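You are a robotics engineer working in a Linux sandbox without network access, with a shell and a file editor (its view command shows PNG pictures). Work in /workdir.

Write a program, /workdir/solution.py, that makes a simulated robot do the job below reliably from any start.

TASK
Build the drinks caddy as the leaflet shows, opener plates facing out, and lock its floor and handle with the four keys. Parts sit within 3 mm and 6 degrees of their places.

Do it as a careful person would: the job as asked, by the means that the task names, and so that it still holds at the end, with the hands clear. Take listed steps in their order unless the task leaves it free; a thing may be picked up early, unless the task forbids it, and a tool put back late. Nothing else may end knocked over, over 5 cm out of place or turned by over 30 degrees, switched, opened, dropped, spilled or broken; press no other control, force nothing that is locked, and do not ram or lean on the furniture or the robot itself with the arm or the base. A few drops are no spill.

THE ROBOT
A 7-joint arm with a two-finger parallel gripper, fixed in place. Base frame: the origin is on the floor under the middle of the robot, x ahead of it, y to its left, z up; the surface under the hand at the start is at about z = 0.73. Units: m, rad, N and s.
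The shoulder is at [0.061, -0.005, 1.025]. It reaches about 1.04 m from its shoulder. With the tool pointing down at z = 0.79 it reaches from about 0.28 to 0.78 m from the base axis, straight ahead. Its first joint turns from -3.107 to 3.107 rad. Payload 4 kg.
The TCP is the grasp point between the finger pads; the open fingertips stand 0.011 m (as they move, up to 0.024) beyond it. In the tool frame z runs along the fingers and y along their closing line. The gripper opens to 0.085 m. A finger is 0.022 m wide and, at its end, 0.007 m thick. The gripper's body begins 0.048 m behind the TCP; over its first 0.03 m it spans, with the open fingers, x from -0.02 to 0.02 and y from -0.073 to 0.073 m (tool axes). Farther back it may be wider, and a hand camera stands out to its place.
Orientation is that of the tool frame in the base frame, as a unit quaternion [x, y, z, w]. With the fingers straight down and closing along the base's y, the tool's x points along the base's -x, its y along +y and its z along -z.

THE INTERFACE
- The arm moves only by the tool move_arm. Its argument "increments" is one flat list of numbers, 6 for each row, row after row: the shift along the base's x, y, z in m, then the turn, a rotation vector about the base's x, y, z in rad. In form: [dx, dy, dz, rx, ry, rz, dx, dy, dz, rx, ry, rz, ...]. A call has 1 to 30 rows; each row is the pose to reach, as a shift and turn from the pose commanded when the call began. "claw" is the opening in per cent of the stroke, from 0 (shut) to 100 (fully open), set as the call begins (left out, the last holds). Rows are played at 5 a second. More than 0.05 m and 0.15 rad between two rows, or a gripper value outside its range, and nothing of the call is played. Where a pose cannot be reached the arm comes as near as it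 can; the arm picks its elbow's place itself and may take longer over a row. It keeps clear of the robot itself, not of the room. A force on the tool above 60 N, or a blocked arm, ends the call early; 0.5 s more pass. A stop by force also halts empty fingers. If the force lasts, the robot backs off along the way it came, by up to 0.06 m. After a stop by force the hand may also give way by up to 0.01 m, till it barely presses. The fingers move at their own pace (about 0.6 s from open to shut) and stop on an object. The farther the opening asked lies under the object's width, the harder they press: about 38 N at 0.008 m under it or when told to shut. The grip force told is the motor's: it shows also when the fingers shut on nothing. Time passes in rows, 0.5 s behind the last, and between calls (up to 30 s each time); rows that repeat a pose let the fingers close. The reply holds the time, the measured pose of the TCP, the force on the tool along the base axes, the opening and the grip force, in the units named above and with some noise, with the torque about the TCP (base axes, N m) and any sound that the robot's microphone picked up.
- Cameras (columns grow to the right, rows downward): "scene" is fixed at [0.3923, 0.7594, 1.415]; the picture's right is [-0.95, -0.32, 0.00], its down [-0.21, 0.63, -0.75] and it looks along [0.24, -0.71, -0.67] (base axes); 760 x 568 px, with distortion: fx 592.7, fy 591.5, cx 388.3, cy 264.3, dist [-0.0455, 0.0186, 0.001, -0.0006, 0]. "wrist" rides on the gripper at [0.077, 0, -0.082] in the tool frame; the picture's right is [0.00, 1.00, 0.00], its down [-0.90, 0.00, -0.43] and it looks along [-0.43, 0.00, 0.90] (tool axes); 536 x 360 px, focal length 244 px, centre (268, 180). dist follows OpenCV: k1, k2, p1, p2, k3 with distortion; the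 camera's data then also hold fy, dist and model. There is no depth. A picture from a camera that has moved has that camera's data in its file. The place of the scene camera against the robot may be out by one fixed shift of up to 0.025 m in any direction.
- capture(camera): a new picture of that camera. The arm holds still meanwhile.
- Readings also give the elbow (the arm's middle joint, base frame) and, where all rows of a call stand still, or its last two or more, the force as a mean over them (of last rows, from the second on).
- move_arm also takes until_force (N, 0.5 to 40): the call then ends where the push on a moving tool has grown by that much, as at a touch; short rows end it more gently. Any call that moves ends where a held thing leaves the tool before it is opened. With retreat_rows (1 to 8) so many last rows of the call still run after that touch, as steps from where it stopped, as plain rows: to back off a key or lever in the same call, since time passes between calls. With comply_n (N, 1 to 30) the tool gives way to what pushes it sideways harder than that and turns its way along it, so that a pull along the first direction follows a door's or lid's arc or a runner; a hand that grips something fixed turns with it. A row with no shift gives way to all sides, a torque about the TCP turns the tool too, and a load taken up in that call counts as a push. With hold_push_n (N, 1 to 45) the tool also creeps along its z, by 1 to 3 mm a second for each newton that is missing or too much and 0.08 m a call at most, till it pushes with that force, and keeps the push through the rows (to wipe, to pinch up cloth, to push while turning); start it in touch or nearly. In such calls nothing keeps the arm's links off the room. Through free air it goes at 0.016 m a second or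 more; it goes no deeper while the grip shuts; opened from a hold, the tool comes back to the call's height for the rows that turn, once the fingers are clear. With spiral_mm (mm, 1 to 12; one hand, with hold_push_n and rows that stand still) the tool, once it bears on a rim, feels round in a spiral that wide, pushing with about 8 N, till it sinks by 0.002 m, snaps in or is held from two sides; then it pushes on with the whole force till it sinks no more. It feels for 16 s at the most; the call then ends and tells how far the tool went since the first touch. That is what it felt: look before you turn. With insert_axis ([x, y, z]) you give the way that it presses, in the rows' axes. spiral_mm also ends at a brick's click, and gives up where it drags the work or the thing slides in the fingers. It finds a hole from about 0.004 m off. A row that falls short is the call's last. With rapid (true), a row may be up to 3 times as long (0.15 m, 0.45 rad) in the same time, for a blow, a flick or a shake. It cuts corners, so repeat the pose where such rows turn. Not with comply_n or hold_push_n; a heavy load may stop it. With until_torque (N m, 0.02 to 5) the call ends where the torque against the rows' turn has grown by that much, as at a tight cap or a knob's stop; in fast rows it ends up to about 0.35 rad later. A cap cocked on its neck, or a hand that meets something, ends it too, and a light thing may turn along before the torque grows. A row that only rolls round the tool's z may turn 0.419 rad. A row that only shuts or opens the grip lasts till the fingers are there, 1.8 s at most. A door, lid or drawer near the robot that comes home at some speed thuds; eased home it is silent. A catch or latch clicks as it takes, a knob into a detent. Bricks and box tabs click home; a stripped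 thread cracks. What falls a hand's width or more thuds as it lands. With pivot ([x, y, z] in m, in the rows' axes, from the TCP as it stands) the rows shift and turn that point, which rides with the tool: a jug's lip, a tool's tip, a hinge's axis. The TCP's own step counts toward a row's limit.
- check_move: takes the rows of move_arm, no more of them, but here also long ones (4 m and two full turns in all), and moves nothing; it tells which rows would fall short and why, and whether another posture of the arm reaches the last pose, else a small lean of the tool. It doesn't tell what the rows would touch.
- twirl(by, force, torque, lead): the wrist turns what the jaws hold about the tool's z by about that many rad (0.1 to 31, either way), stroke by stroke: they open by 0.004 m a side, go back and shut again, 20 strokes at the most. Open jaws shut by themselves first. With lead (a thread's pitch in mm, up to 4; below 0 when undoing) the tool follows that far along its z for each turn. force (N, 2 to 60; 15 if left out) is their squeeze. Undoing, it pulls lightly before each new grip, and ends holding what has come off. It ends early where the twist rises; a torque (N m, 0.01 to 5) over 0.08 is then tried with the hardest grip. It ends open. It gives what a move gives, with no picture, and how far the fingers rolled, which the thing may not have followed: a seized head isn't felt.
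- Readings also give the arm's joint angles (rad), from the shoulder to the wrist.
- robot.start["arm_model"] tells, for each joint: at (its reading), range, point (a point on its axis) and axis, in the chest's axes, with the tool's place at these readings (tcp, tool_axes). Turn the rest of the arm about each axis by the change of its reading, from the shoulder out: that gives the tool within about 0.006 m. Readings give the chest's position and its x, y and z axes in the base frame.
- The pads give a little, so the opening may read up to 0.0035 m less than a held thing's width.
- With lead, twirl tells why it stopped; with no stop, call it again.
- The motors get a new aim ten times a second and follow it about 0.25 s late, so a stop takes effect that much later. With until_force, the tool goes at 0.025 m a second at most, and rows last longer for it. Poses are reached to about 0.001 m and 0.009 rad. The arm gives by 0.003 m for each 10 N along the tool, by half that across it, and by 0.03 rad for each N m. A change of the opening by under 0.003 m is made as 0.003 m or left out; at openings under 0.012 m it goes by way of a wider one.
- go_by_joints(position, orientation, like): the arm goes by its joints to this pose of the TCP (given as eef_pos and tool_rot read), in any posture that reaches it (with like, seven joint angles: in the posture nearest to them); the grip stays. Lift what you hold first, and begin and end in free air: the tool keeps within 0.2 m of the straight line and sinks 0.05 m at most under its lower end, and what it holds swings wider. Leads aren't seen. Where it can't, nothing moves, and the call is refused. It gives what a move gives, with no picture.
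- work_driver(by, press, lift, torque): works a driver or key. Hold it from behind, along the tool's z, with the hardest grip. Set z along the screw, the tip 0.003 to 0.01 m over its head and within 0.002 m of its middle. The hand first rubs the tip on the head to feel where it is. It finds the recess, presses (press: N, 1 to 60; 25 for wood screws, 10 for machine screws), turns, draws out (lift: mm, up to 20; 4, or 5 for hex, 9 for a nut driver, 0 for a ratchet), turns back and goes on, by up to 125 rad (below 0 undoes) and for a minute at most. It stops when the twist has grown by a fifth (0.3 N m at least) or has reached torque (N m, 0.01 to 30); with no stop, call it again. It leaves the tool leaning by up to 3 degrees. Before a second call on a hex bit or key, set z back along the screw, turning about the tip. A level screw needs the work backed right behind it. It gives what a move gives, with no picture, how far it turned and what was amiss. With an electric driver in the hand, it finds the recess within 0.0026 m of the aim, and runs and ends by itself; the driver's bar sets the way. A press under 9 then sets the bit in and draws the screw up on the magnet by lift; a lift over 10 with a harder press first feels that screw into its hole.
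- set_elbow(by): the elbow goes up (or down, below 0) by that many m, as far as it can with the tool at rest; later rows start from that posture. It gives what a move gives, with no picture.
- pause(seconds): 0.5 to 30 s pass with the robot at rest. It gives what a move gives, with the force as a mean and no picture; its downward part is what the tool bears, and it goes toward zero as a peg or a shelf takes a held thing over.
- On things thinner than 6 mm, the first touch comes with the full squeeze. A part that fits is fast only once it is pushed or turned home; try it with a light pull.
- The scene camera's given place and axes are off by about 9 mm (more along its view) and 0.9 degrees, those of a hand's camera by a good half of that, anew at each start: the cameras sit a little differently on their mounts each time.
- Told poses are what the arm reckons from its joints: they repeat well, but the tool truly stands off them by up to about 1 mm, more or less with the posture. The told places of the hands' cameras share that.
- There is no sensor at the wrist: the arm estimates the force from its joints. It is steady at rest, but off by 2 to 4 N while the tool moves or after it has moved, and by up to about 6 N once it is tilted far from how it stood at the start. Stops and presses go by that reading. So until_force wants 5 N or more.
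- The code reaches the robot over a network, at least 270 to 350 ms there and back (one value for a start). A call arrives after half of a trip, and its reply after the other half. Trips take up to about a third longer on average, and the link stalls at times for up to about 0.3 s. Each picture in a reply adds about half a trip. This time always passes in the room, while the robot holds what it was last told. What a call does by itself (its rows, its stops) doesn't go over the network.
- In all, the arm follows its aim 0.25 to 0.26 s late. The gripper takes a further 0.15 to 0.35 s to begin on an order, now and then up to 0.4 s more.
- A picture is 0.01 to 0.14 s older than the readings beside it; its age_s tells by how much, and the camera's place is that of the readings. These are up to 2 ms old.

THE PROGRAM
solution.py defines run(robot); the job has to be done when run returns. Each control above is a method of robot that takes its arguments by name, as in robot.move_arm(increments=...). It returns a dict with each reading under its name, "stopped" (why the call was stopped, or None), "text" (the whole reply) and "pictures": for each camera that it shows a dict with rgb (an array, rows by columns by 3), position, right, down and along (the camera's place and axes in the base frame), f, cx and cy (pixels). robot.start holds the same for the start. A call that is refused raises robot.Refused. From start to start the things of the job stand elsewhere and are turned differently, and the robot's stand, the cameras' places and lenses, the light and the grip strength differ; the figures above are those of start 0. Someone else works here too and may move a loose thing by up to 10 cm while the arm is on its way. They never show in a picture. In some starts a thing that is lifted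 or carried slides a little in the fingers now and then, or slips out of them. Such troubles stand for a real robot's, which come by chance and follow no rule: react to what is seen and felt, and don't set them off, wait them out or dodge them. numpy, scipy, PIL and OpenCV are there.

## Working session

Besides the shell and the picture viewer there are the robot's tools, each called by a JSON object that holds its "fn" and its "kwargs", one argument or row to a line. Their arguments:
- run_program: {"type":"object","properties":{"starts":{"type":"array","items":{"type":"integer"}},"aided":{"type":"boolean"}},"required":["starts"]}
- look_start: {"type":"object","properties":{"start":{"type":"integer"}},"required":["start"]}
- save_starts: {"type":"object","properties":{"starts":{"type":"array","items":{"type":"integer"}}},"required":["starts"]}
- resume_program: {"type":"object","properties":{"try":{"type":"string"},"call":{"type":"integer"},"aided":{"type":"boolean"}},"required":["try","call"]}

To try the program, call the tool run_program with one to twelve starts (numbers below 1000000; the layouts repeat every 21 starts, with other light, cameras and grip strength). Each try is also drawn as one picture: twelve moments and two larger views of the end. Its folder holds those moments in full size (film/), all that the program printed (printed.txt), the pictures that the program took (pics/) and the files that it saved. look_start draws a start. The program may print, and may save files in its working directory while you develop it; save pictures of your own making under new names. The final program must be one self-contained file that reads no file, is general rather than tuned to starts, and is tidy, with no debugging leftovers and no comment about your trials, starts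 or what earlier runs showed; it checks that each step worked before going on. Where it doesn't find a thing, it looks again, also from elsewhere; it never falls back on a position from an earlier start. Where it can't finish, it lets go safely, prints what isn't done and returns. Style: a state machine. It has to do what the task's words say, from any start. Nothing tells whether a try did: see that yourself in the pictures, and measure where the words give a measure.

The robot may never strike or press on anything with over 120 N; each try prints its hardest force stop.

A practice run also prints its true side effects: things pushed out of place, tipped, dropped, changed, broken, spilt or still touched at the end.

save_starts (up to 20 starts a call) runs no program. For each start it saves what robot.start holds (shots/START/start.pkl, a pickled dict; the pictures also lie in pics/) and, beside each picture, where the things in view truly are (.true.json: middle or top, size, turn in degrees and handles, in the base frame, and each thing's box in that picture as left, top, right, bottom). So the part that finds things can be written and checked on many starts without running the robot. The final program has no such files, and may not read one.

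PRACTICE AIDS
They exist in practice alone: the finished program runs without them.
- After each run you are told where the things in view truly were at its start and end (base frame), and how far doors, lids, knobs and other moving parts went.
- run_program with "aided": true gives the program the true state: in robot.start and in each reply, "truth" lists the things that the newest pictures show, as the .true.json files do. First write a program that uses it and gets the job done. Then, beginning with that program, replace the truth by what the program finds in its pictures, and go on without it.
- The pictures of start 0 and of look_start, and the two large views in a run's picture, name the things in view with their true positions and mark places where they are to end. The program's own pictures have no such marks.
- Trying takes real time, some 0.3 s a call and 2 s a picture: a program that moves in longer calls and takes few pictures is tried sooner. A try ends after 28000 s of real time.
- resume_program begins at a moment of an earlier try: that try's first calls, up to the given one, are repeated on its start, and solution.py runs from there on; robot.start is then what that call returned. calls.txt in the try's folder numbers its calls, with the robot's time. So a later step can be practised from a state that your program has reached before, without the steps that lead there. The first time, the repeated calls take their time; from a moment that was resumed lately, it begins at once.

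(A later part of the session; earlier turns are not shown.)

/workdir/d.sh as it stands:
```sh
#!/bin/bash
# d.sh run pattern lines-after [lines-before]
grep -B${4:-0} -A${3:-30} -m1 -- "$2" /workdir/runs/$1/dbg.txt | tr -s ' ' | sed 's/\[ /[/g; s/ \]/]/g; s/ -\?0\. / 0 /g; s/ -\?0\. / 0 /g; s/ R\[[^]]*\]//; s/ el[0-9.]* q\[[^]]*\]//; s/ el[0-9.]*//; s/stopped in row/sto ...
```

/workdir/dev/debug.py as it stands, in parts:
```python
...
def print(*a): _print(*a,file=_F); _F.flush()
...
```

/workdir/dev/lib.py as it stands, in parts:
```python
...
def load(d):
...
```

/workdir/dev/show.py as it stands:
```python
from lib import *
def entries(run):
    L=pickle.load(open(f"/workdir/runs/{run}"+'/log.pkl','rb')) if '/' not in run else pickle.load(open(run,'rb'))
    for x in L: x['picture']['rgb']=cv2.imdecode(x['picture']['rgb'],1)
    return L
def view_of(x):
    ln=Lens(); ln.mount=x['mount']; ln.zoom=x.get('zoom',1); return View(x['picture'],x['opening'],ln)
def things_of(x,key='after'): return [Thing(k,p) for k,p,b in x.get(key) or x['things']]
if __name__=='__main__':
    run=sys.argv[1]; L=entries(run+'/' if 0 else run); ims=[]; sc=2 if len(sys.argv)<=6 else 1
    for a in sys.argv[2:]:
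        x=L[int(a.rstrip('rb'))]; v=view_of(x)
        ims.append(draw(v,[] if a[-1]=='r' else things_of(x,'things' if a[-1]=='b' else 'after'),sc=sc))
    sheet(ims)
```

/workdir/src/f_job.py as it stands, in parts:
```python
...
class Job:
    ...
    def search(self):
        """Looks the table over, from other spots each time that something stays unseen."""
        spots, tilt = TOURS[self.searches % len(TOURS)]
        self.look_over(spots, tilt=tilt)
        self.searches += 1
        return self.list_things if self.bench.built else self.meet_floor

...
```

View /workdir/runs/036_start340/film.png

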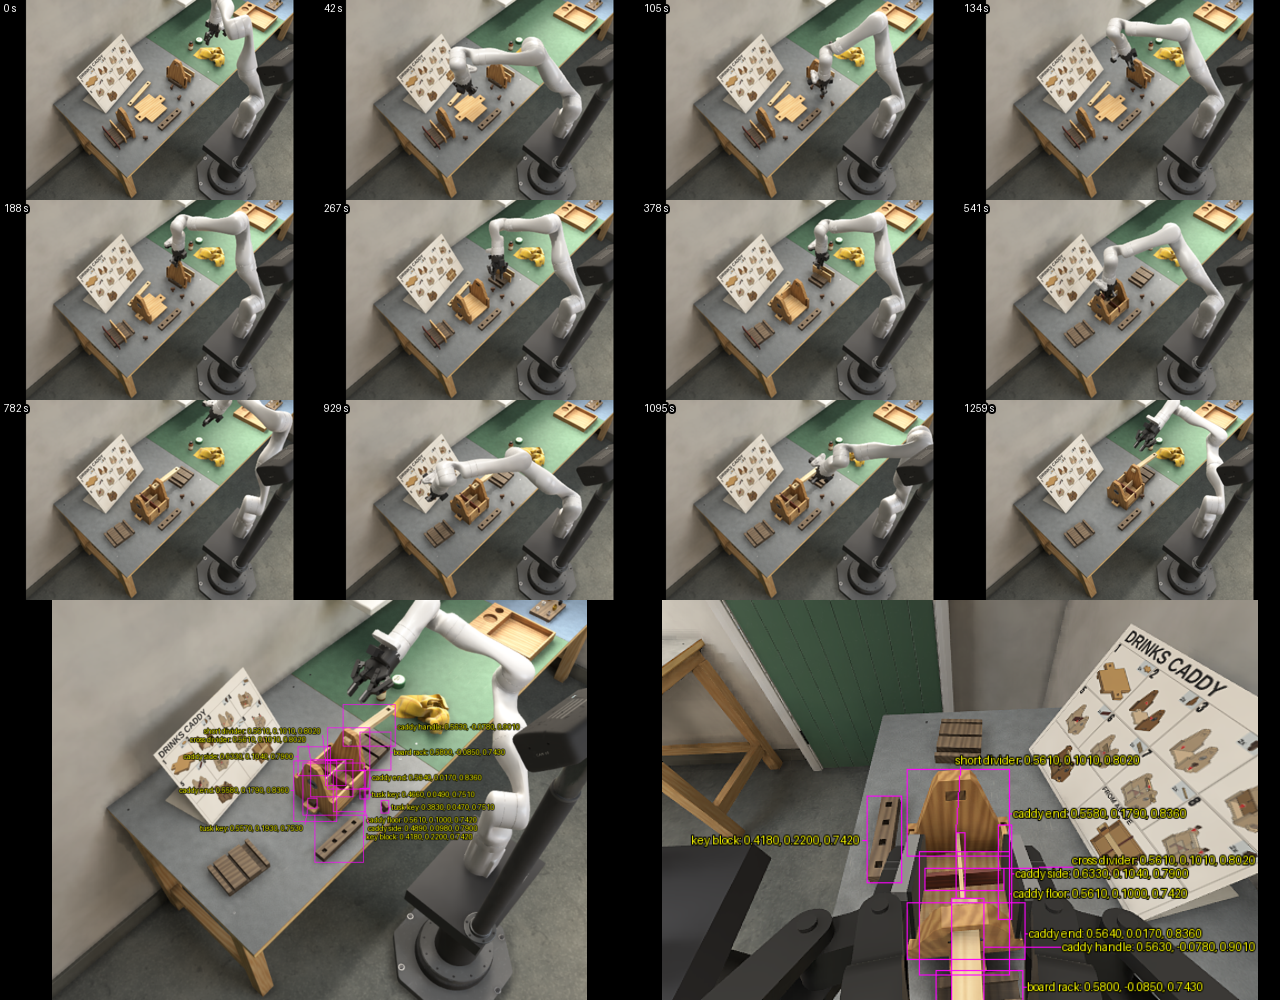

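```bash
cd /workdir/dev && OMP_NUM_THREADS=1 python show.py 036_start340 64 65 66 67 69 70 71 72 73 74 75 76 2>&1 | tail -2; grep -A22 "picture 64" ../runs/036_start340/dbg.txt | grep "slid?"
```

```text
    slid? 0.61 0.61 [-0.15  0.04  0.16 -0.   -0.21  0.04]
    slid? 0.54 0.65 [ 3.07 -0.04 -3.5   0.01 -3.87 -0.08]
    slid? 0.57 0.7 [-0.57 -0.04  4.47 -0.    6.41  0.02]
    slid? 0.66 0.72 [ 2.19  0.02 -0.56 -0.   -4.74 -0.  ]
```

View /workdir/pics/a.png

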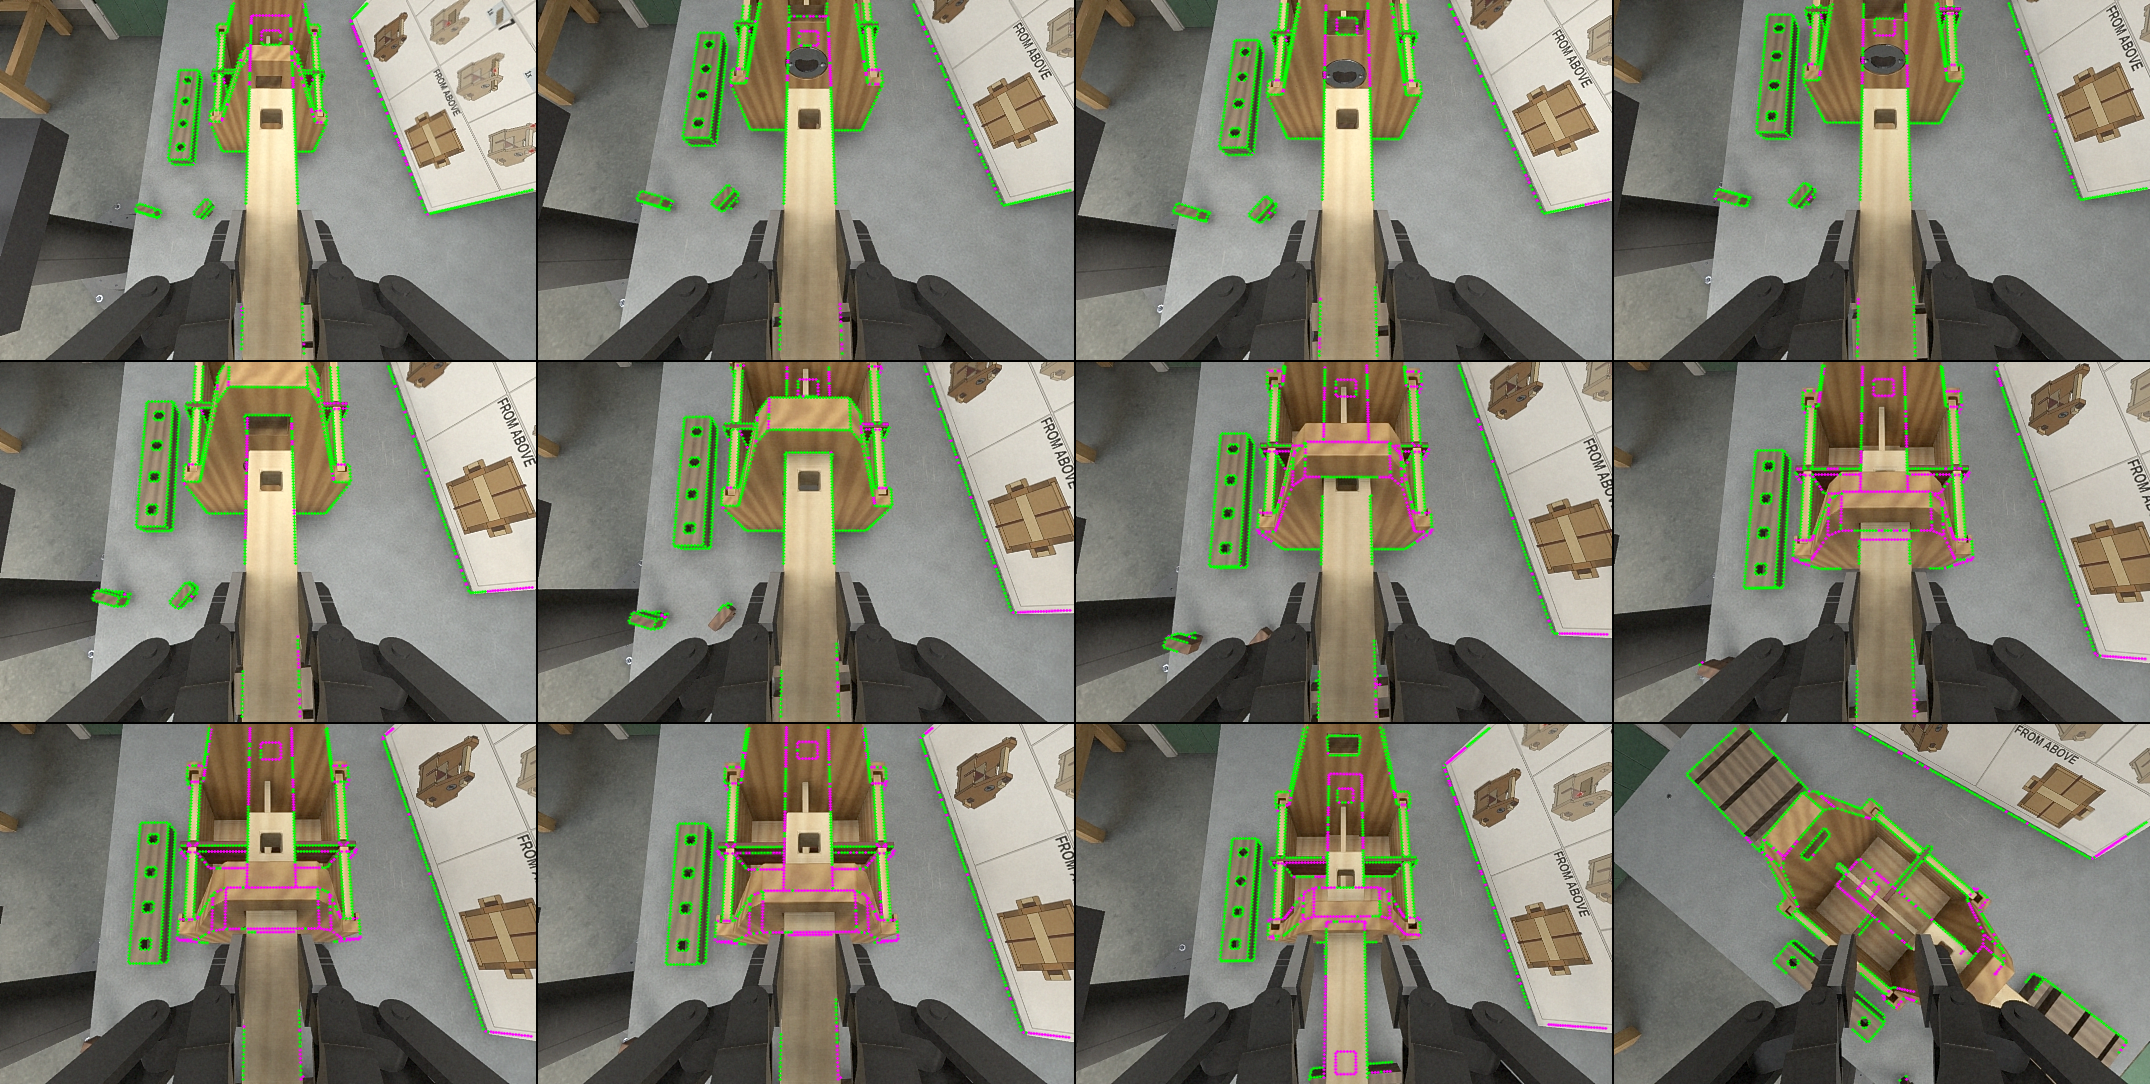

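```bash
cd /workdir/dev && OMP_NUM_THREADS=1 python show.py 036_start340 4 63 2>&1 | tail -2; python - <<'EOF'
import cv2
im=cv2.imread('/workdir/pics/a.png'); cv2.imwrite('/workdir/pics/a.png',cv2.resize(im,None,fx=0.65,fy=0.65,interpolation=cv2.INTER_AREA))
EOF
cat lib.py | head -40
```

```text
import glob,pickle,time,sys
for f in sorted(glob.glob('/workdir/src/*.py')): exec(compile(open(f).read(),f,'exec'))
np.set_printoptions(precision=2,suppress=True,linewidth=200)
TABLE_TOP = Thing("table", on_table(0.6, 0, 0), Shape().solid(2, rectangle(-600, 600, -1200, 1200), -90, 0, 3000))
def survey_logs():
    out={}
    for d in glob.glob('/workdir/runs/00[678]_start*')+glob.glob('/workdir/runs/*_svy*'):
        out[int(d.split('start')[1])]=d
    return dict(sorted(out.items()))
def load(d):
    L=pickle.load(open(d+'/log.pkl','rb'))
    T={}
    for x in L:
        for t in x.get('truth') or []:
            if 'yaw' in t and 'size' in t: T[(t['name'],tuple(t['centre']))]=t
    things=[]
    for t in T.values():
        k=t['name'].replace('caddy ','').replace('tusk ','').replace('end rack','rack').replace('board rack','rack')
        if k not in SHAPES: continue
        p=on_table(*t['centre'][:2],t['yaw']*DEG); p[2,3]=t['foot_top_z'][0]
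        if t['name']=='end rack': p=p@spin(z=180)
        if k=='leaflet': p=p@spin(z=90)@shift(-96.5)
        things.append(Thing(k,p))
    ln=Lens(); V=[View(x['pictures']['wrist'],x['gripper_width']*1000,ln) for x in L[1:] if 'wrist' in x['pictures']]
    return V,things
def draw(view,things,others=(),sc=2,box=None):
    im=cv2.resize(view.rgb,None,fx=sc,fy=sc,interpolation=cv2.INTER_CUBIC).clip(0,255); im=((im/255)**0.8*255).astype(np.uint8)
    for t in things:
        g=Samples(view,[t],Solids([o for o in list(things)+list(others) if o is not t and o.kind!='hand']),3)
        if not g.count: continue
        ok=g.match(np.zeros(g.count),0.8)[1]>0.2
        for u,o in zip(g.pixels,ok): cv2.circle(im,tuple(np.rint(((u+0.5)*sc-0.5)*16).astype(int).tolist()),14,(0,255,0) if o else (255,0,255),-1,cv2.LINE_AA,4)
    if box: im=im[box[1]*sc:box[3]*sc,box[0]*sc:box[2]*sc]
    return im
def sheet(ims,W=2150,name='/workdir/pics/a.png'):
    x=y=h=0; pl=[]
    for im in ims:
        if x+im.shape[1]>W: x=0;y+=h+2;h=0
        pl.append((x,y)); x+=im.shape[1]+2; h=max(h,im.shape[0])
    M=np.zeros((y+h,max(a+im.shape[1] for (a,b),im in zip(pl,ims)),3),np.uint8)
```

View /workdir/pics/a.png

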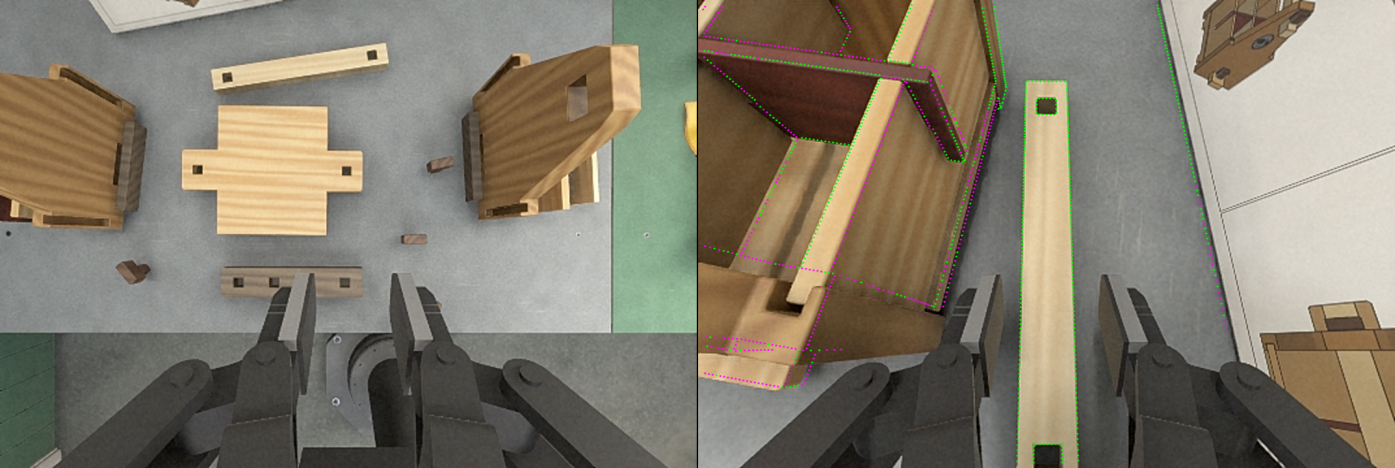

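```bash
cd /workdir && grep -n "stock\|^== key\|try key" runs/036_start349/dbg.txt | tail -32 | cut -c1-170 | tr -s ' ' | head -16; W=150 ./d.sh 036_start349 "trouble in take" 2 16
```

```text
848: try key 0.43 [ 0.58 -0.17 0.74] [-1. 0. 0.]
849: try key 0.6 [ 0.59 -0.17 0.77] [ 0. 0. -1.]
850: try key 0.49 [ 0.58 -0.19 0.77] [ 0. 0. -1.]
857: try key 0.39 [ 0.59 -0.17 0.73] [0. 0. 1.]
858: try key 0.41 [ 0.58 -0.18 0.73] [0. 0. 1.]
859: try key 0.45 [ 0.61 -0.2 0.74] [0. 1. 0.]
860: try key 0.42 [ 0.57 -0.18 0.74] [0. 1. 0.]
861: try key 0.32 [ 0.55 -0.17 0.74] [0. 1. 0.]
862: try key 0.24 [ 0.59 -0.19 0.74] [0. 1. 0.]
863: try key 0.89 [ 0.6 -0.16 0.74] [-1. 0. 0.]
864: try key 0.59 [ 0.57 -0.19 0.74] [-1. 0. 0.]
865: try key 0.55 [ 0.55 -0.19 0.74] [-1. 0. 0.]
866: try key 0.22 [ 0.59 -0.18 0.74] [-1. 0. 0.]
867: try key 0.54 [ 0.59 -0.17 0.77] [ 0. 0. -1.]
868: stock [('key', 2, [0.599, -0.161, 0.735])]
870:== key's spot on the table: key at [0.599, -0.161, 0.735] merit -7.5 grip [-20.81 -7.66 21. ] z [ 0.94 0.34 -0. ]
try key 0.5 [0.5 -0.1 0.7] [-1. 0 0.]
try key 0.5 [0.5 -0.1 0.7] [-1. 0 0.]
try key 0.2 [0.5 -0.1 0.7] [-1. 0 0.]
try key 0.5 [0.5 -0.1 0.7] [0. 0 -1.]
stock [('key', 2, [0.599, -0.161, 0.735])]
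choose
== key's spot on the table: key at [0.599, -0.161, 0.735] merit -7.5 grip [-20.8 -7.6 21.] z [0.9 0.3 -0.]
[441] 937s m1 [0. 0 0 0 0 0.] c63 -> [0.5394, -0.2324, 0.8527] F[-1.0, 0.4, -0.8] w54.0 
[442] 940s m13 [40.9 60.0 -0.0 0.4 -5.5 -89.1] -> [0.5797, -0.1723, 0.8525] F[-1.2, 0.2, 0.4] w54.0 
[443] 942s m2 [0.1 0.1 -56.2 -0.0 0.0 0.0] -> [0.5807, -0.1721, 0.7964] F[-0.6, -1.1, 0.6] w54.0 
[444] picture 108
refit key x1 score 0.9 n100 off [0.1 -0.8 0 0 0 1.]
[445] 943s m1 [-0.4 0.5 -0.0 0.0 0.0 1.0] -> [0.5798, -0.1711, 0.7968] F[-0.3, -0.5, 0.3] w54.0 
[446] 944s m1 [0.0 -0.1 -0.1 0 0 -0.] -> [0.5799, -0.1713, 0.7964] F[-0.5, -0.4, 0.2] w54.0 
take
[447] 947s m8 [0. 0 -40. 0 0 0.] u12 -> [0.5826, -0.1693, 0.7705] F[-0.7, 0.4, 0.0] w60.8 stop 8: force
!! trouble in take : the fingers met something at the key
recover
[448] 948s m3 [-2.7 -2.1 25.8 -0.0 0.9 -0.4] -> [0.5802, -0.1717, 0.7966] F[-1.1, 0.7, -0.9] w54.0 
```

```bash
cd /workdir && grep -n "stock\|^== \|try end\|^!!\|plate" runs/036_start348/dbg.txt | sed -n '/right end/,$p' | cut -c1-190 | tr -s ' ' | awk '/try end/{ if ($4<0.6) next } {print}' | head -70
```

```text
233:== right end: end at [0.573, -0.065, 0.738] merit 8.7 grip [ -0. 0. 189.4] z [ 0. -0. -1.]
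247:!! trouble in carry : the arm did not get to its pose (stopped in row 2: the held thing left the tool; the commanded pose is now the measured one)
292: try end 0.9 0.94 643 1 [ 0.54 -0.11 0.82] [-0.92 0. -0.39]
293: try end 0.9 0.94 643 1 [ 0.54 -0.11 0.82] [ 0.92 -0. -0.39]
294: try end 0.9 0.94 643 1 [ 0.54 -0.11 0.82] [ 0.92 -0. -0.39]
295: try end 0.9 0.94 643 1 [ 0.54 -0.11 0.82] [ 0.92 -0. -0.39]
296: try end 0.9 0.94 643 1 [ 0.54 -0.11 0.82] [-0.92 0. -0.39]
297: try end 0.9 0.94 643 1 [ 0.54 -0.11 0.82] [-0.92 0. -0.39]
298: try end 0.9 0.94 643 1 [ 0.54 -0.11 0.82] [ 0.92 -0. -0.39]
299: try end 0.9 0.94 643 1 [ 0.54 -0.11 0.82] [-0.92 0. -0.39]
300: try end 0.9 0.94 643 1 [ 0.54 -0.11 0.82] [ 0.92 -0. -0.39]
301: try end 0.9 0.94 643 1 [ 0.54 -0.11 0.82] [ 0.92 -0. -0.39]
308: plate [-0.01 nan]
337: try end 0.91 0.95 1338 2 [ 0.54 -0.11 0.82] [ 0.92 -0. -0.39]
338: try end 0.91 0.95 1338 2 [ 0.54 -0.11 0.82] [ 0.92 -0. -0.39]
339: try end 0.9 0.95 1338 2 [ 0.54 -0.11 0.82] [-0.92 0. -0.39]
340: try end 0.91 0.95 1338 2 [ 0.54 -0.11 0.82] [-0.92 0. -0.39]
341: try end 0.91 0.95 1338 2 [ 0.54 -0.11 0.82] [-0.92 0. -0.39]
342: try end 0.9 0.95 1338 2 [ 0.54 -0.11 0.82] [ 0.92 -0. -0.39]
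343: try end 0.91 0.95 1338 2 [ 0.54 -0.11 0.82] [ 0.92 -0. -0.39]
353: plate [-0.02 nan]
354: stock [('end', 1, [0.541, -0.108, 0.821])]
356:== end's spot on the table: end at [0.541, -0.108, 0.821] merit 3.6 grip [-21.5 0. 5.75] z [ 1. -0. -0.]
365:!! trouble in take : the fingers met something at the end
388: stock [('end', 1, [0.541, -0.107, 0.821])]
390:== end's spot on the table: end at [0.541, -0.107, 0.821] merit 3.5 grip [-21.5 0. 5.75] z [ 1. -0. -0.]
399:!! trouble in take : the fingers met something at the end
420: stock [('end', 1, [0.541, -0.108, 0.821])]
422:== end's spot on the table: end at [0.541, -0.108, 0.821] merit 3.5 grip [-21.5 0. 5.75] z [ 1. -0. -0.]
431:!! trouble in take : the fingers met something at the end
455: stock [('end', 1, [0.541, -0.108, 0.821])]
457:== end's spot on the table: end at [0.541, -0.108, 0.821] merit 3.4 grip [-21.5 0. 5.75] z [ 1. -0. -0.]
472:!! trouble in carry : the arm did not get to its pose (stopped in row 17: the held thing left the tool; the commanded pose is now the measured one)
508: try end 0.87 [0.55 0.07 0.77] [-1. 0. 0.]
512: try end 0.87 [0.55 0.07 0.76] [1. 0. 0.]
516: try end 0.85 0.84 913 0 [0.55 0.07 0.76] [ 1. 0. -0.01]
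517: try end 0.85 0.84 913 0 [0.55 0.07 0.76] [-1. -0. -0.01]
518: try end 0.85 0.84 913 0 [0.55 0.07 0.76] [ 1. 0. -0.01]
519: try end 0.85 0.84 913 0 [0.55 0.07 0.76] [-1. -0. -0.01]
520: try end 0.85 0.85 933 0 [0.55 0.07 0.76] [ 1. 0. -0.01]
521: try end 0.85 0.84 913 0 [0.55 0.07 0.76] [ 1. 0. -0.01]
522: try end 0.85 0.84 913 0 [0.55 0.07 0.76] [ 1. 0. -0.01]
528: plate [nan -0.]
546: try end 0.88 [0.55 0.07 0.77] [-1. 0. 0.]
550: try end 0.88 [0.55 0.07 0.76] [1. 0. 0.]
554: try end 0.86 0.86 1400 0 [0.55 0.07 0.76] [ 1. -0. -0.01]
555: try end 0.86 0.86 1399 0 [0.55 0.07 0.76] [-1. 0. -0.01]
556: try end 0.86 0.86 1398 0 [0.55 0.07 0.76] [-1. 0. -0.01]
557: try end 0.86 0.86 1399 0 [0.55 0.07 0.76] [ 1. -0. -0.01]
558: try end 0.86 0.86 1400 0 [0.55 0.07 0.76] [-1. 0. -0.01]
559: try end 0.86 0.86 1399 0 [0.55 0.07 0.76] [-1. 0. -0.01]
560: try end 0.86 0.86 1397 0 [0.55 0.07 0.76] [ 1. -0. -0.01]
561: try end 0.86 0.86 1400 0 [0.55 0.07 0.76] [-1. 0. -0.01]
562: try end 0.8 0.75 1432 2 [0.55 0.07 0.76] [ 0.99 -0.11 -0.01]
563: try end 0.86 0.86 1400 0 [0.55 0.07 0.76] [-1. 0. -0.01]
564: try end 0.77 0.7 1421 2 [0.55 0.07 0.77] [-0.98 0.18 -0.01]
565: try end 0.63 0.49 1405 -1 [0.54 0.07 0.77] [ 0.99 -0.13 0.05]
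566: try end 0.62 0.48 1398 3 [0.54 0.06 0.79] [ 0.89 -0.44 -0.09]
570: plate [ nan -0.01]
571: stock [('end', 1, [0.549, 0.075, 0.766])]
573:== end's spot on the table: end at [0.549, 0.075, 0.766] merit 7.9 grip [-16.82 0. 201.85] z [ 1. -0. -0.]
592:!! trouble in carry : the arm did not get to its pose (None)
617: stock [('end', 1, [0.593, 0.652, 1.027])]
620:!! trouble in set_down : there is no room to put the end down
641: stock [('end', 1, [0.594, 0.652, 1.027])]
644:!! trouble in set_down : there is no room to put the end down
655:!! trouble in search : the arm did not get to its pose (stopped in row 5: the held thing left the tool; the commanded pose is now the measured one)
767:!! trouble in list_things : the end is not to be seen
```

```bash
cd /workdir && sed -n '233,247p;356,365p;457,472p;573,596p' runs/036_start348/dbg.txt | tr -s ' ' | sed 's/\[ /[/g; s/ R\[[^]]*\]//; s/ T\[[^]]*\]//; s/ el.*q/ q/' | cut -c1-165; cd dev;  OMP_NUM_THREADS=1 python show.py 036_start349 108 2>&1 | tail -2; cp ../pics/a.png ../pics/b.png; grep -n picture ../runs/036_start348/dbg.txt | awk -F: '$1>355 && $1<596' | tr -s ' ' | tr '\n' ' '
```

```text
== right end: end at [0.573, -0.065, 0.738] merit 8.7 grip [-0. 0. 189.4] z [0. -0. -1.]
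 [117] 222s move 1 [0.11 -0.1 7.43 0.08 -0.13 -0.16] -> [0.6106, 0.2057, 0.9873] F[-0.3, 0.3, -3.4] w27.5 q[0.1 0.8 -0.5] 
 [118] 224s move 1 [0. 0. 0. 0. 0. 0.] c42 -> [0.6106, 0.2056, 0.9874] F[-0.2, 0.2, -3.4] w35.6 q[0.1 0.8 -0.5] 
 [119] 226s move 7 [-37.72 -270.57 0.03 -0.27 0.1 -36.29] -> [0.5736, -0.0648, 0.9873] F[1.0, -0.9, -1.6] w35.6 q[-0.3 0.6 -0.4] 
 [120] picture 30
 refit end x1 score 0.80 n153 off [-0.24 0.03 0.08 0.01 -0. 0.11]
 [121] 228s move 1 [0.02 0.19 0.03 0. -0. 0. ] -> [0.5738, -0.0647, 0.9872] F[1.0, -0.9, -1.9] w35.6 q[-0.3 0.6 -0.4] 
 take
 [122] 231s move 12 [0. 0. -60. 0. 0. 0.] u12 -> [0.5733, -0.0646, 0.9271] F[0.3, 0.2, 1.6] w35.6 q[-0.3 0.6 -0.3] 
 [123] 232s move 1 [0. 0. 0. 0. 0. 0.] c0 -> [0.5733, -0.0647, 0.9276] F[0.3, 0.0, 1.9] w18.0 q[-0.3 0.6 -0.4] 
 lift
 [124] 234s move 3 [0. 0. 35. 0. -0. 0.] -> [0.5728, -0.0646, 0.9628] F[0.6, -1.9, -5.8] w18.0 q[-0.3 0.6 -0.4] 
 carry
 [125] 235s move 2 [-0.41 0. 40.37 0.04 -0.01 0.03] -> [0.5729, -0.0642, 1.003] F[0.6, -0.7, -2.8] w0.0 q[-0.3 0.6 -0.4] stopped in row 2: the held thing left the to
!! trouble in carry : the arm did not get to its pose (stopped in row 2: the held thing left the tool; the commanded pose is now the measured one)
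== end's spot on the table: end at [0.541, -0.108, 0.821] merit 3.6 grip [-21.5 0. 5.75] z [1. -0. -0.]
 [152] 311s move 1 [0.36 -0.33 22.72 0.03 -0.02 0.09] -> [0.4811, -0.1795, 0.8751] F[0.6, -2.3, -3.4] w29.9 q[-1.3 0.9 -1.2] 
 [153] 312s move 1 [0. 0. 0. 0. 0. 0.] c19 -> [0.4813, -0.1794, 0.875] F[0.6, -2.2, -3.4] w16.1 q[-1.3 0.9 -1.2] 
 [154] 316s move 12 [42.57 47.62 0.04 22.68 19.09 -80.76] -> [0.5246, -0.132, 0.8756] F[0.7, -0.8, -2.2] w16.1 q[-1.1 0.8 -0.9] 
 [155] picture 40
 refit end x1 score 0.95 n248 off [-0.56 0.29 0.27 -0.01 0.02 -0.03]
 [156] 317s move 1 [-0.75 -0.25 -0.11 0. -0. 0. ] -> [0.5234, -0.1325, 0.8751] F[1.5, -1.1, -1.9] w16.1 q[-1.1 0.8 -0.9] 
 take
 [157] 320s move 8 [9.12 12.68 -36.82 0. 0. 0. ] u12 -> [0.5315, -0.1203, 0.844] F[-1.5, -2.4, -0.1] w16.1 q[-1. 0.8 -0.8] stopped in row 8: the force on the tool ch
!! trouble in take : the fingers met something at the end
== end's spot on the table: end at [0.541, -0.108, 0.821] merit 3.4 grip [-21.5 0. 5.75] z [1. -0. -0.]
 [226] 426s move 1 [0. 0. 0. 0. 0. 0.] c19 -> [0.585, 0.4499, 1.0444] F[-2.3, -2.8, -1.8] w16.1 q[0.6 0.9 -0.9] 
 [227] 429s move 13 [-60.81 -581.43 0.12 29.46 17.19 -29.22] -> [0.5243, -0.1313, 1.0446] F[1.9, -0.8, -3.5] w16.1 q[-1.2 0.8 -1.4] 
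 [228] 431s move 4 [0. -0.05 -169.31 -0.1 0.07 -0.09] -> [0.5246, -0.1302, 0.8753] F[-0.6, -1.3, 0.3] w16.1 q[-1.2 1. -1.2] 
 [229] picture 64
 refit end x1 score 0.94 n246 off [-1.17 -0.26 0. -0. 0.01 -0.06]
 [230] 432s move 1 [-0.57 -1.44 -0.02 0. 0. -0. ] -> [0.5234, -0.1325, 0.8753] F[0.4, -1.5, -0.6] w16.1 q[-1.2 0.9 -1.2] 
 take
 [231] 435s move 8 [9.12 12.68 -36.82 0. 0. 0. ] u12 -> [0.5316, -0.1216, 0.8432] F[-3.5, -2.2, 9.5] w16.1 q[-1.1 1. -1.1] 
 [232] 436s move 1 [0. 0. 0. 0. 0. 0.] c0 -> [0.5328, -0.1207, 0.8429] F[-3.4, -2.5, 7.8] w11.2 q[-1.1 1. -1.1] 
 lift
 [233] 438s move 3 [0. 0. 35. 0. -0. -0.] -> [0.5326, -0.1193, 0.8738] F[-1.3, -0.7, -7.2] w11.7 q[-1.2 0.9 -1.2] 
 carry
 [234] 440s move 5 [-0.15 0.38 120.26 0.07 0.02 -0.12] -> [0.5323, -0.1201, 0.9943] F[0.1, -1.9, -5.5] w12.3 q[-1.2 0.8 -1.3] 
 [235] 444s move 18 [-3.07 230.31 -0.15 -25.21 -13.2 124.26] -> [0.5302, 0.087, 0.994] F[0.5, -1.3, -0.2] w0.0 q[-0.5 0.9 -1.5] stopped in row 17: the held thing lef
!! trouble in carry : the arm did not get to its pose (stopped in row 17: the held thing left the tool; the commanded pose is now the measured one)
== end's spot on the table: end at [0.549, 0.075, 0.766] merit 7.9 grip [-16.82 0. 201.85] z [1. -0. -0.]
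 [261] 521s move 1 [0. 0. 0. 0. 0. 0.] c32 -> [0.4885, 0.0035, 0.8525] F[1.2, -1.4, 1.4] w26.8 q[-1. 1. -1.4] 
 [262] 524s move 6 [228.7 -40.09 -0.49 -12.07 8.95 6.42] -> [0.717, -0.0374, 0.8527] F[0.8, 1.2, -3.7] w26.8 q[-0.4 1.2 -1.2] 
 [263] 526s move 1 [0.17 0.1 -30.11 -0.06 0.04 -0.02] -> [0.7182, -0.0368, 0.8215] F[-0.1, -0.6, -0.9] w26.8 q[-0.4 1.3 -1.2] 
 [264] picture 74
 refit end x1 score 0.93 n289 off [-0.13 0.06 -1.9 0.04 0.01 0.02]
 [265] 527s move 1 [-0.24 0.07 0.25 0. 0. 0. ] -> [0.7167, -0.0369, 0.8222] F[1.2, 0.0, -0.7] w26.8 q[-0.4 1.3 -1.2] 
 take
 [266] 530s move 8 [0. 0. -40. 0. 0. 0.] u12 -> [0.7175, -0.0377, 0.7822] F[1.0, -1.2, 0.3] w26.8 q[-0.4 1.3 -1.2] 
 [267] 531s move 1 [0. 0. 0. 0. 0. 0.] c0 -> [0.7175, -0.0375, 0.7822] F[1.3, -1.4, 0.4] w21.1 q[-0.4 1.3 -1.2] 
 lift
 [268] 533s move 3 [0. 0. 35. -0. 0. 0.] -> [0.7179, -0.0368, 0.8176] F[2.6, -1.0, -4.4] w21.1 q[-0.4 1.3 -1.2] 
 carry
 [269] 535s move 9 [-27.34 1.77 246.49 -0.2 -0.09 0. ] -> [0.6908, -0.0348, 1.0634] F[0.4, -0.3, -4.9] w21.1 q[-0.2 1. -1.2] 
 [270] 540s move 13 [-50.94 -100.84 0.13 -34.66 -83.37 17.15] -> [0.6393, -0.1357, 1.064] F[-1.0, -1.4, -5.6] w21.1 q[-1.1 1.3 -1.5] 
 [271] picture 75
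 slid? 0.54 0.81 [1.91 0.4 1.27 0.14 -1.64 0.17]
 refit_hold end x1 score 0.81 n262 off [1.91 0.4 1.27 0.14 -1.64 0.17]
 [272] 544s move 4 [-1.89 0.87 -100.41 -0.27 0.01 1.73] -> [0.6383, -0.1367, 1.0489] F[-1.1, -3.8, -3.6] w21.1 q[-1. 1.8 -1.9] 
!! trouble in carry : the arm did not get to its pose (None)
 recover
 [273] 545s move 1 [0. 0. 0. 0. 0. 0.] c0 -> [0.6383, -0.1367, 1.0492] F[-1.1, -3.7, -3.7] w21.1 q[-1. 1.8 -1.9] 
 [274] 546s move 2 [0.42 1.2 13.34 0.13 -0.64 -0.71] -> [0.6386, -0.1354, 1.0631] F[-1.7, -2.0, -6.3] w21.1 q[-1. 1.8 -1.9] 
 search
360: [155] picture 40 372: [162] picture 41 375: [165] picture 42 377: [167] picture 43 379: [169] picture 44 381: [171] picture 45 383: [173] picture 46 386: [176] picture 47 394: [180] picture 48 406: [187] picture 49 408: [189] picture 50 410: [191] picture 51 412: [193] picture 52 414: [195] picture 53 416: [197] picture 54 418: [199] picture 55 426: [203] picture 56 438: [210] picture 57 440: [212] picture 58 443: [215] picture 59 445: [217] picture 60 447: [219] picture 61 450: [222] picture 62 453: [225] picture 63 461: [229] picture 64 481: [242] picture 65 483: [244] picture 66 485: [246] picture 67 487: [248] picture 68 489: [250] picture 69 491: [252] picture 70 494: [255] picture 71 531: [258] picture 72 533: [260] picture 73 577: [264] picture 74 588: [271] picture 75 
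```

View /workdir/pics/b.png

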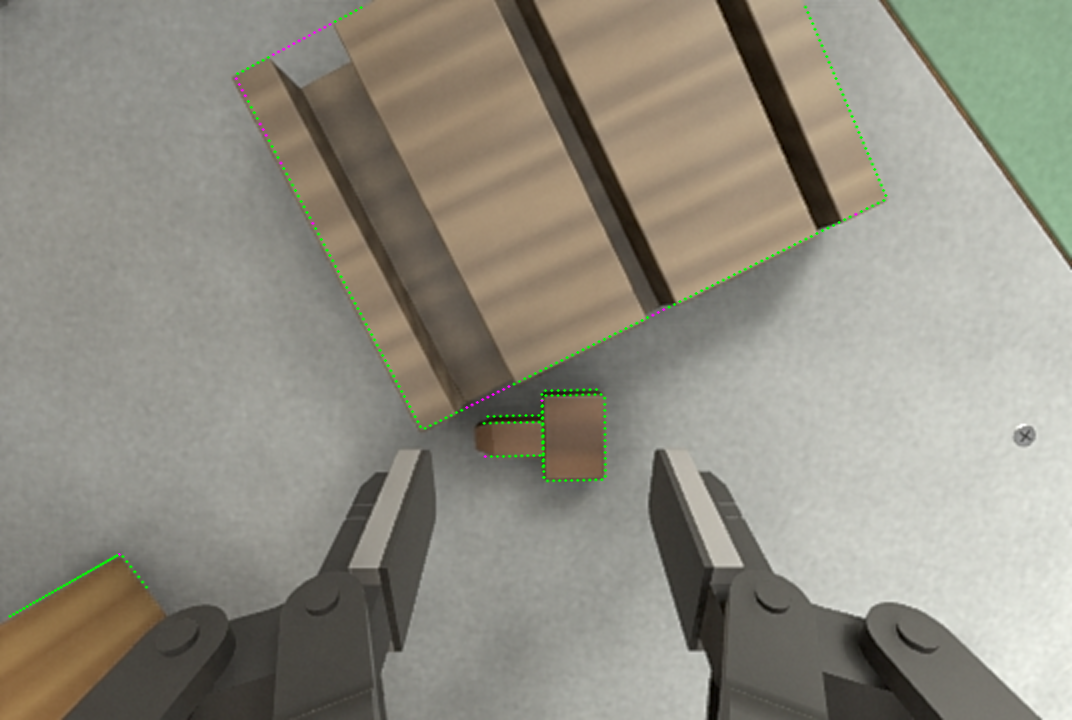

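```bash
cd /workdir/dev && sed -n 1,30p k15.py; grep -B1 -A1 "\[272\]" ../runs/036_start348/dbg.txt | head -3 | cut -c1-260; grep -n "^ *27[012]" ../runs/036_start348/calls.txt | cut -c1-300; python - <<'EOF'
import pickle
s=pickle.load(open('/workdir/shots/1/start.pkl','rb'))
print([j['range'] for j in s['arm_model']['joints']] if isinstance(s['arm_model'],dict) and 'joints' in s['arm_model'] else s['arm_model'])
EOF
grep -h "refit_hold" ../runs/03[456]*/dbg.txt | python -c "
import sys,re,collections,numpy as np
R=collections.defaultdict(list)
for l in sys.stdin:
    m=re.search(r'refit_hold (.*) x1 score (\S+)',l); R[m[1]].append(float(m[2]))
for k,v in R.items(): print(k,len(v),np.percentile(v,[0,1,3,10,50]).round(2))
"
```

```text
from lib import *
from show import entries
def bench_at(run,i=-1):
    L=pickle.load(open(f'/workdir/runs/{run}/log.pkl','rb')); x=L[i]
    B=Bench(); T=[(Thing(k,p),b) for k,p,b in x.get('after') or x['things']]
    B.things=[t for t,b in T]; B.built=[t for t,b in T if b]; B.built.sort(key=lambda t:t.kind!='floor'); B.ground=stub_ground(B.things)
    return B,L
if __name__=='__main__':
  for run,done in (('034_start310',1),('034_start317',1),('034_start315',2)):
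    B,L=bench_at(run); B.steps=B.steps[done:]; B.site=B.frame
    print(run)
    for t in B.things: print('   ',t.kind,t.place[:3,3].round(3).tolist(),round(heading(t.place)/DEG),t in B.built, t.place[2,:3])
    seats=B.steps[0]; kind=seats[0].kind
    for part in B.loose(kind):
        putting = Space([t for t in B.things if t is not part], [t for t in B.built if t is not part]); picking=space_to_pick(part,B.things,B.built)
        for seat in seats:
            way=[B.frame@p for p in seat.way]
            print('  ',part.place[:2,3],'put',np.array([put_margin(putting,kind,way,g) for g in seat.grips]),'pick',np.array([max(pick_margin(picking,part.place@f,g) for f in flips(kind)) for g in seat.grips]))
            for o in B.others(part,*B.built):
                m=max(put_margin(Space([o]),kind,way,g) for g in seat.grips)
                if m<5: print('       in the way',o.kind,o.place[:2,3],round(m,1))
    refit_hold end x1 score 0.81 n262 off [ 1.91  0.4   1.27  0.14 -1.64  0.17]
    [272] 544s move 4 [  -1.89    0.87 -100.41   -0.27    0.01    1.73]  -> [0.6383, -0.1367, 1.0489] R[-0.2  0.   0.8] F[-1.1, -3.8, -3.6] T[0.06, 0.24, 0.78] w21.1 el0.92 q[-1.   1.8 -1.9] 
!! trouble in carry : the arm did not get to its pose (None)
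270:270 539.5 s move_arm
271:271 539.8 s capture
272:272 543.6 s move_arm
{'at': [1.08367, 0.26058, -0.00052, 1.65859, 0.0, 1.22173, 2.05809], 'range': [[-3.05433, 3.05433], [-2.19911, 2.19911], [-3.05433, 3.05433], [0.03491, 2.53073], [-3.05433, 3.05433], [-2.04204, 2.04204], [-3.05433, 3.05433]], 'point': [[0.06, 0.0, -0.1284], [0.0647, -0.0025, 0.0], [0.0958, 0.0424, 0.2033], [0.1155, 0.0933, 0.4066], [0.2015, 0.2694, 0.3354], [0.2479, 0.3575, 0.2992], [0.2477, 0.3577, 0.1318]], 'axis': [[0.0, 0.0, 1.0], [-0.8837, 0.468, 0.0], [-0.1206, -0.2277, -0.9662], [-0.8839, 0.4676, 0.0001], [-0.4395, -0.8308, 0.3414], [-0.8839, 0.4676, 0.0001], [-0.0002, -0.0006, 1.0]], 'slides': [False, False, False, False, False, False, False], 'tcp': [0.2478, 0.3578, -0.0103], 'tool_axes': [[-1.0, -0.0008, -0.0002], [-0.0008, 1.0, 0.0006], [0.0002, 0.0006, -1.0]]}
handle 146 [0.53 0.57 0.69 0.81 0.98]
key 508 [0.31 0.35 0.54 0.76 0.9 ]
end 139 [0.69 0.71 0.72 0.75 0.81]
side 454 [0.65 0.73 0.8  0.85 0.93]
cross divider 210 [0.7  0.76 0.79 0.83 0.92]
short divider 67 [0.73 0.76 0.79 0.85 0.93]
```

```bash
cd /workdir && python - <<'EOF'
import glob,re
for f in sorted(glob.glob('runs/03[456]*/dbg.txt')):
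    out=[]
    for l in open(f):
        if l.startswith('== '): step=l[3:].split(':')[0]
        m=re.search(r'picture (\d+)',l)
        if m: pic=m[1]
        m=re.search(r'refit_hold (.*) x1 score (\S+) n(\d+)',l)
        if m and float(m[2])<{'handle':0.86,'key':0.66}.get(m[1],0.72): out.append(f"{step[:14]}#{pic}:{m[2]}/{m[3]}")
    if out: print(f.split('/')[1],' '.join(out)[:260])
EOF
grep -n "stub_ground" -A8 dev/lib.py
```

```text
034_start310 handle's spot #10:0.85/227 handle's spot #11:0.84/228
034_start311 key's spot on #19:0.53/62 left floor key#36:0.51/67 left handle ke#87:0.61/63 left handle ke#88:0.51/63 left handle ke#89:0.57/62
034_start312 left handle ke#81:0.33/61 left handle ke#84:0.31/62 right handle k#102:0.49/67
034_start313 near side#95:0.71/130 near side#124:0.71/131 cross divider#214:0.70/159
034_start316 right handle k#86:0.35/63 right handle k#87:0.33/62 right handle k#88:0.35/63
034_start317 key's spot on #20:0.55/67
034_start319 key's spot on #14:0.63/33
034_start320 right handle k#104:0.35/69 right handle k#105:0.49/69 right handle k#106:0.44/69
035_start323 key's spot on #23:0.59/35
035_start325 left handle ke#90:0.61/63 left handle ke#91:0.64/64
035_start326 handle's spot #11:0.70/303 handle's spot #12:0.73/301 key's spot on #19:0.58/62 key's spot on #20:0.54/61
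035_start328 handle's spot #11:0.80/180 handle's spot #12:0.81/180 key's spot on #16:0.60/45 left end#19:0.69/196 left end#20:0.71/196
035_start329 near side#44:0.65/135 handle's first#64:0.80/227 handle's first#65:0.80/227 handle's first#66:0.79/228
036_start340 handle's first#64:0.61/207 handle's first#65:0.54/208 handle's first#66:0.70/202 handle's first#67:0.66/203 handle's first#140:0.81/173
036_start344 key's spot on #19:0.50/29
036_start346 handle's spot #11:0.53/336 handle's spot #12:0.68/339
036_start347 handle's spot #11:0.70/284 handle's spot #12:0.77/283 key's spot on #19:0.45/34 key's spot on #20:0.31/34
036_start349 handle's spot #26:0.85/204
036_start350 left end#11:0.71/188
72:def stub_ground(T):
73-    p=Solids([t for t in T if t.kind!='leaflet']).cloud[:,:2]
74-    return Ground(np.ones(CELLS,np.uint8),p.min(0),np.vstack([p]+[t.place[:2,3] for t in T if t.kind=='leaflet']).max(0))
75-def layouts(_c={}):
76-    """layout -> (things, ground) from true places and the real ground map"""
77-    import os
78-    f='/workdir/dev/layouts.pkl'
79-    if not os.path.exists(f):
80-        out={}
```

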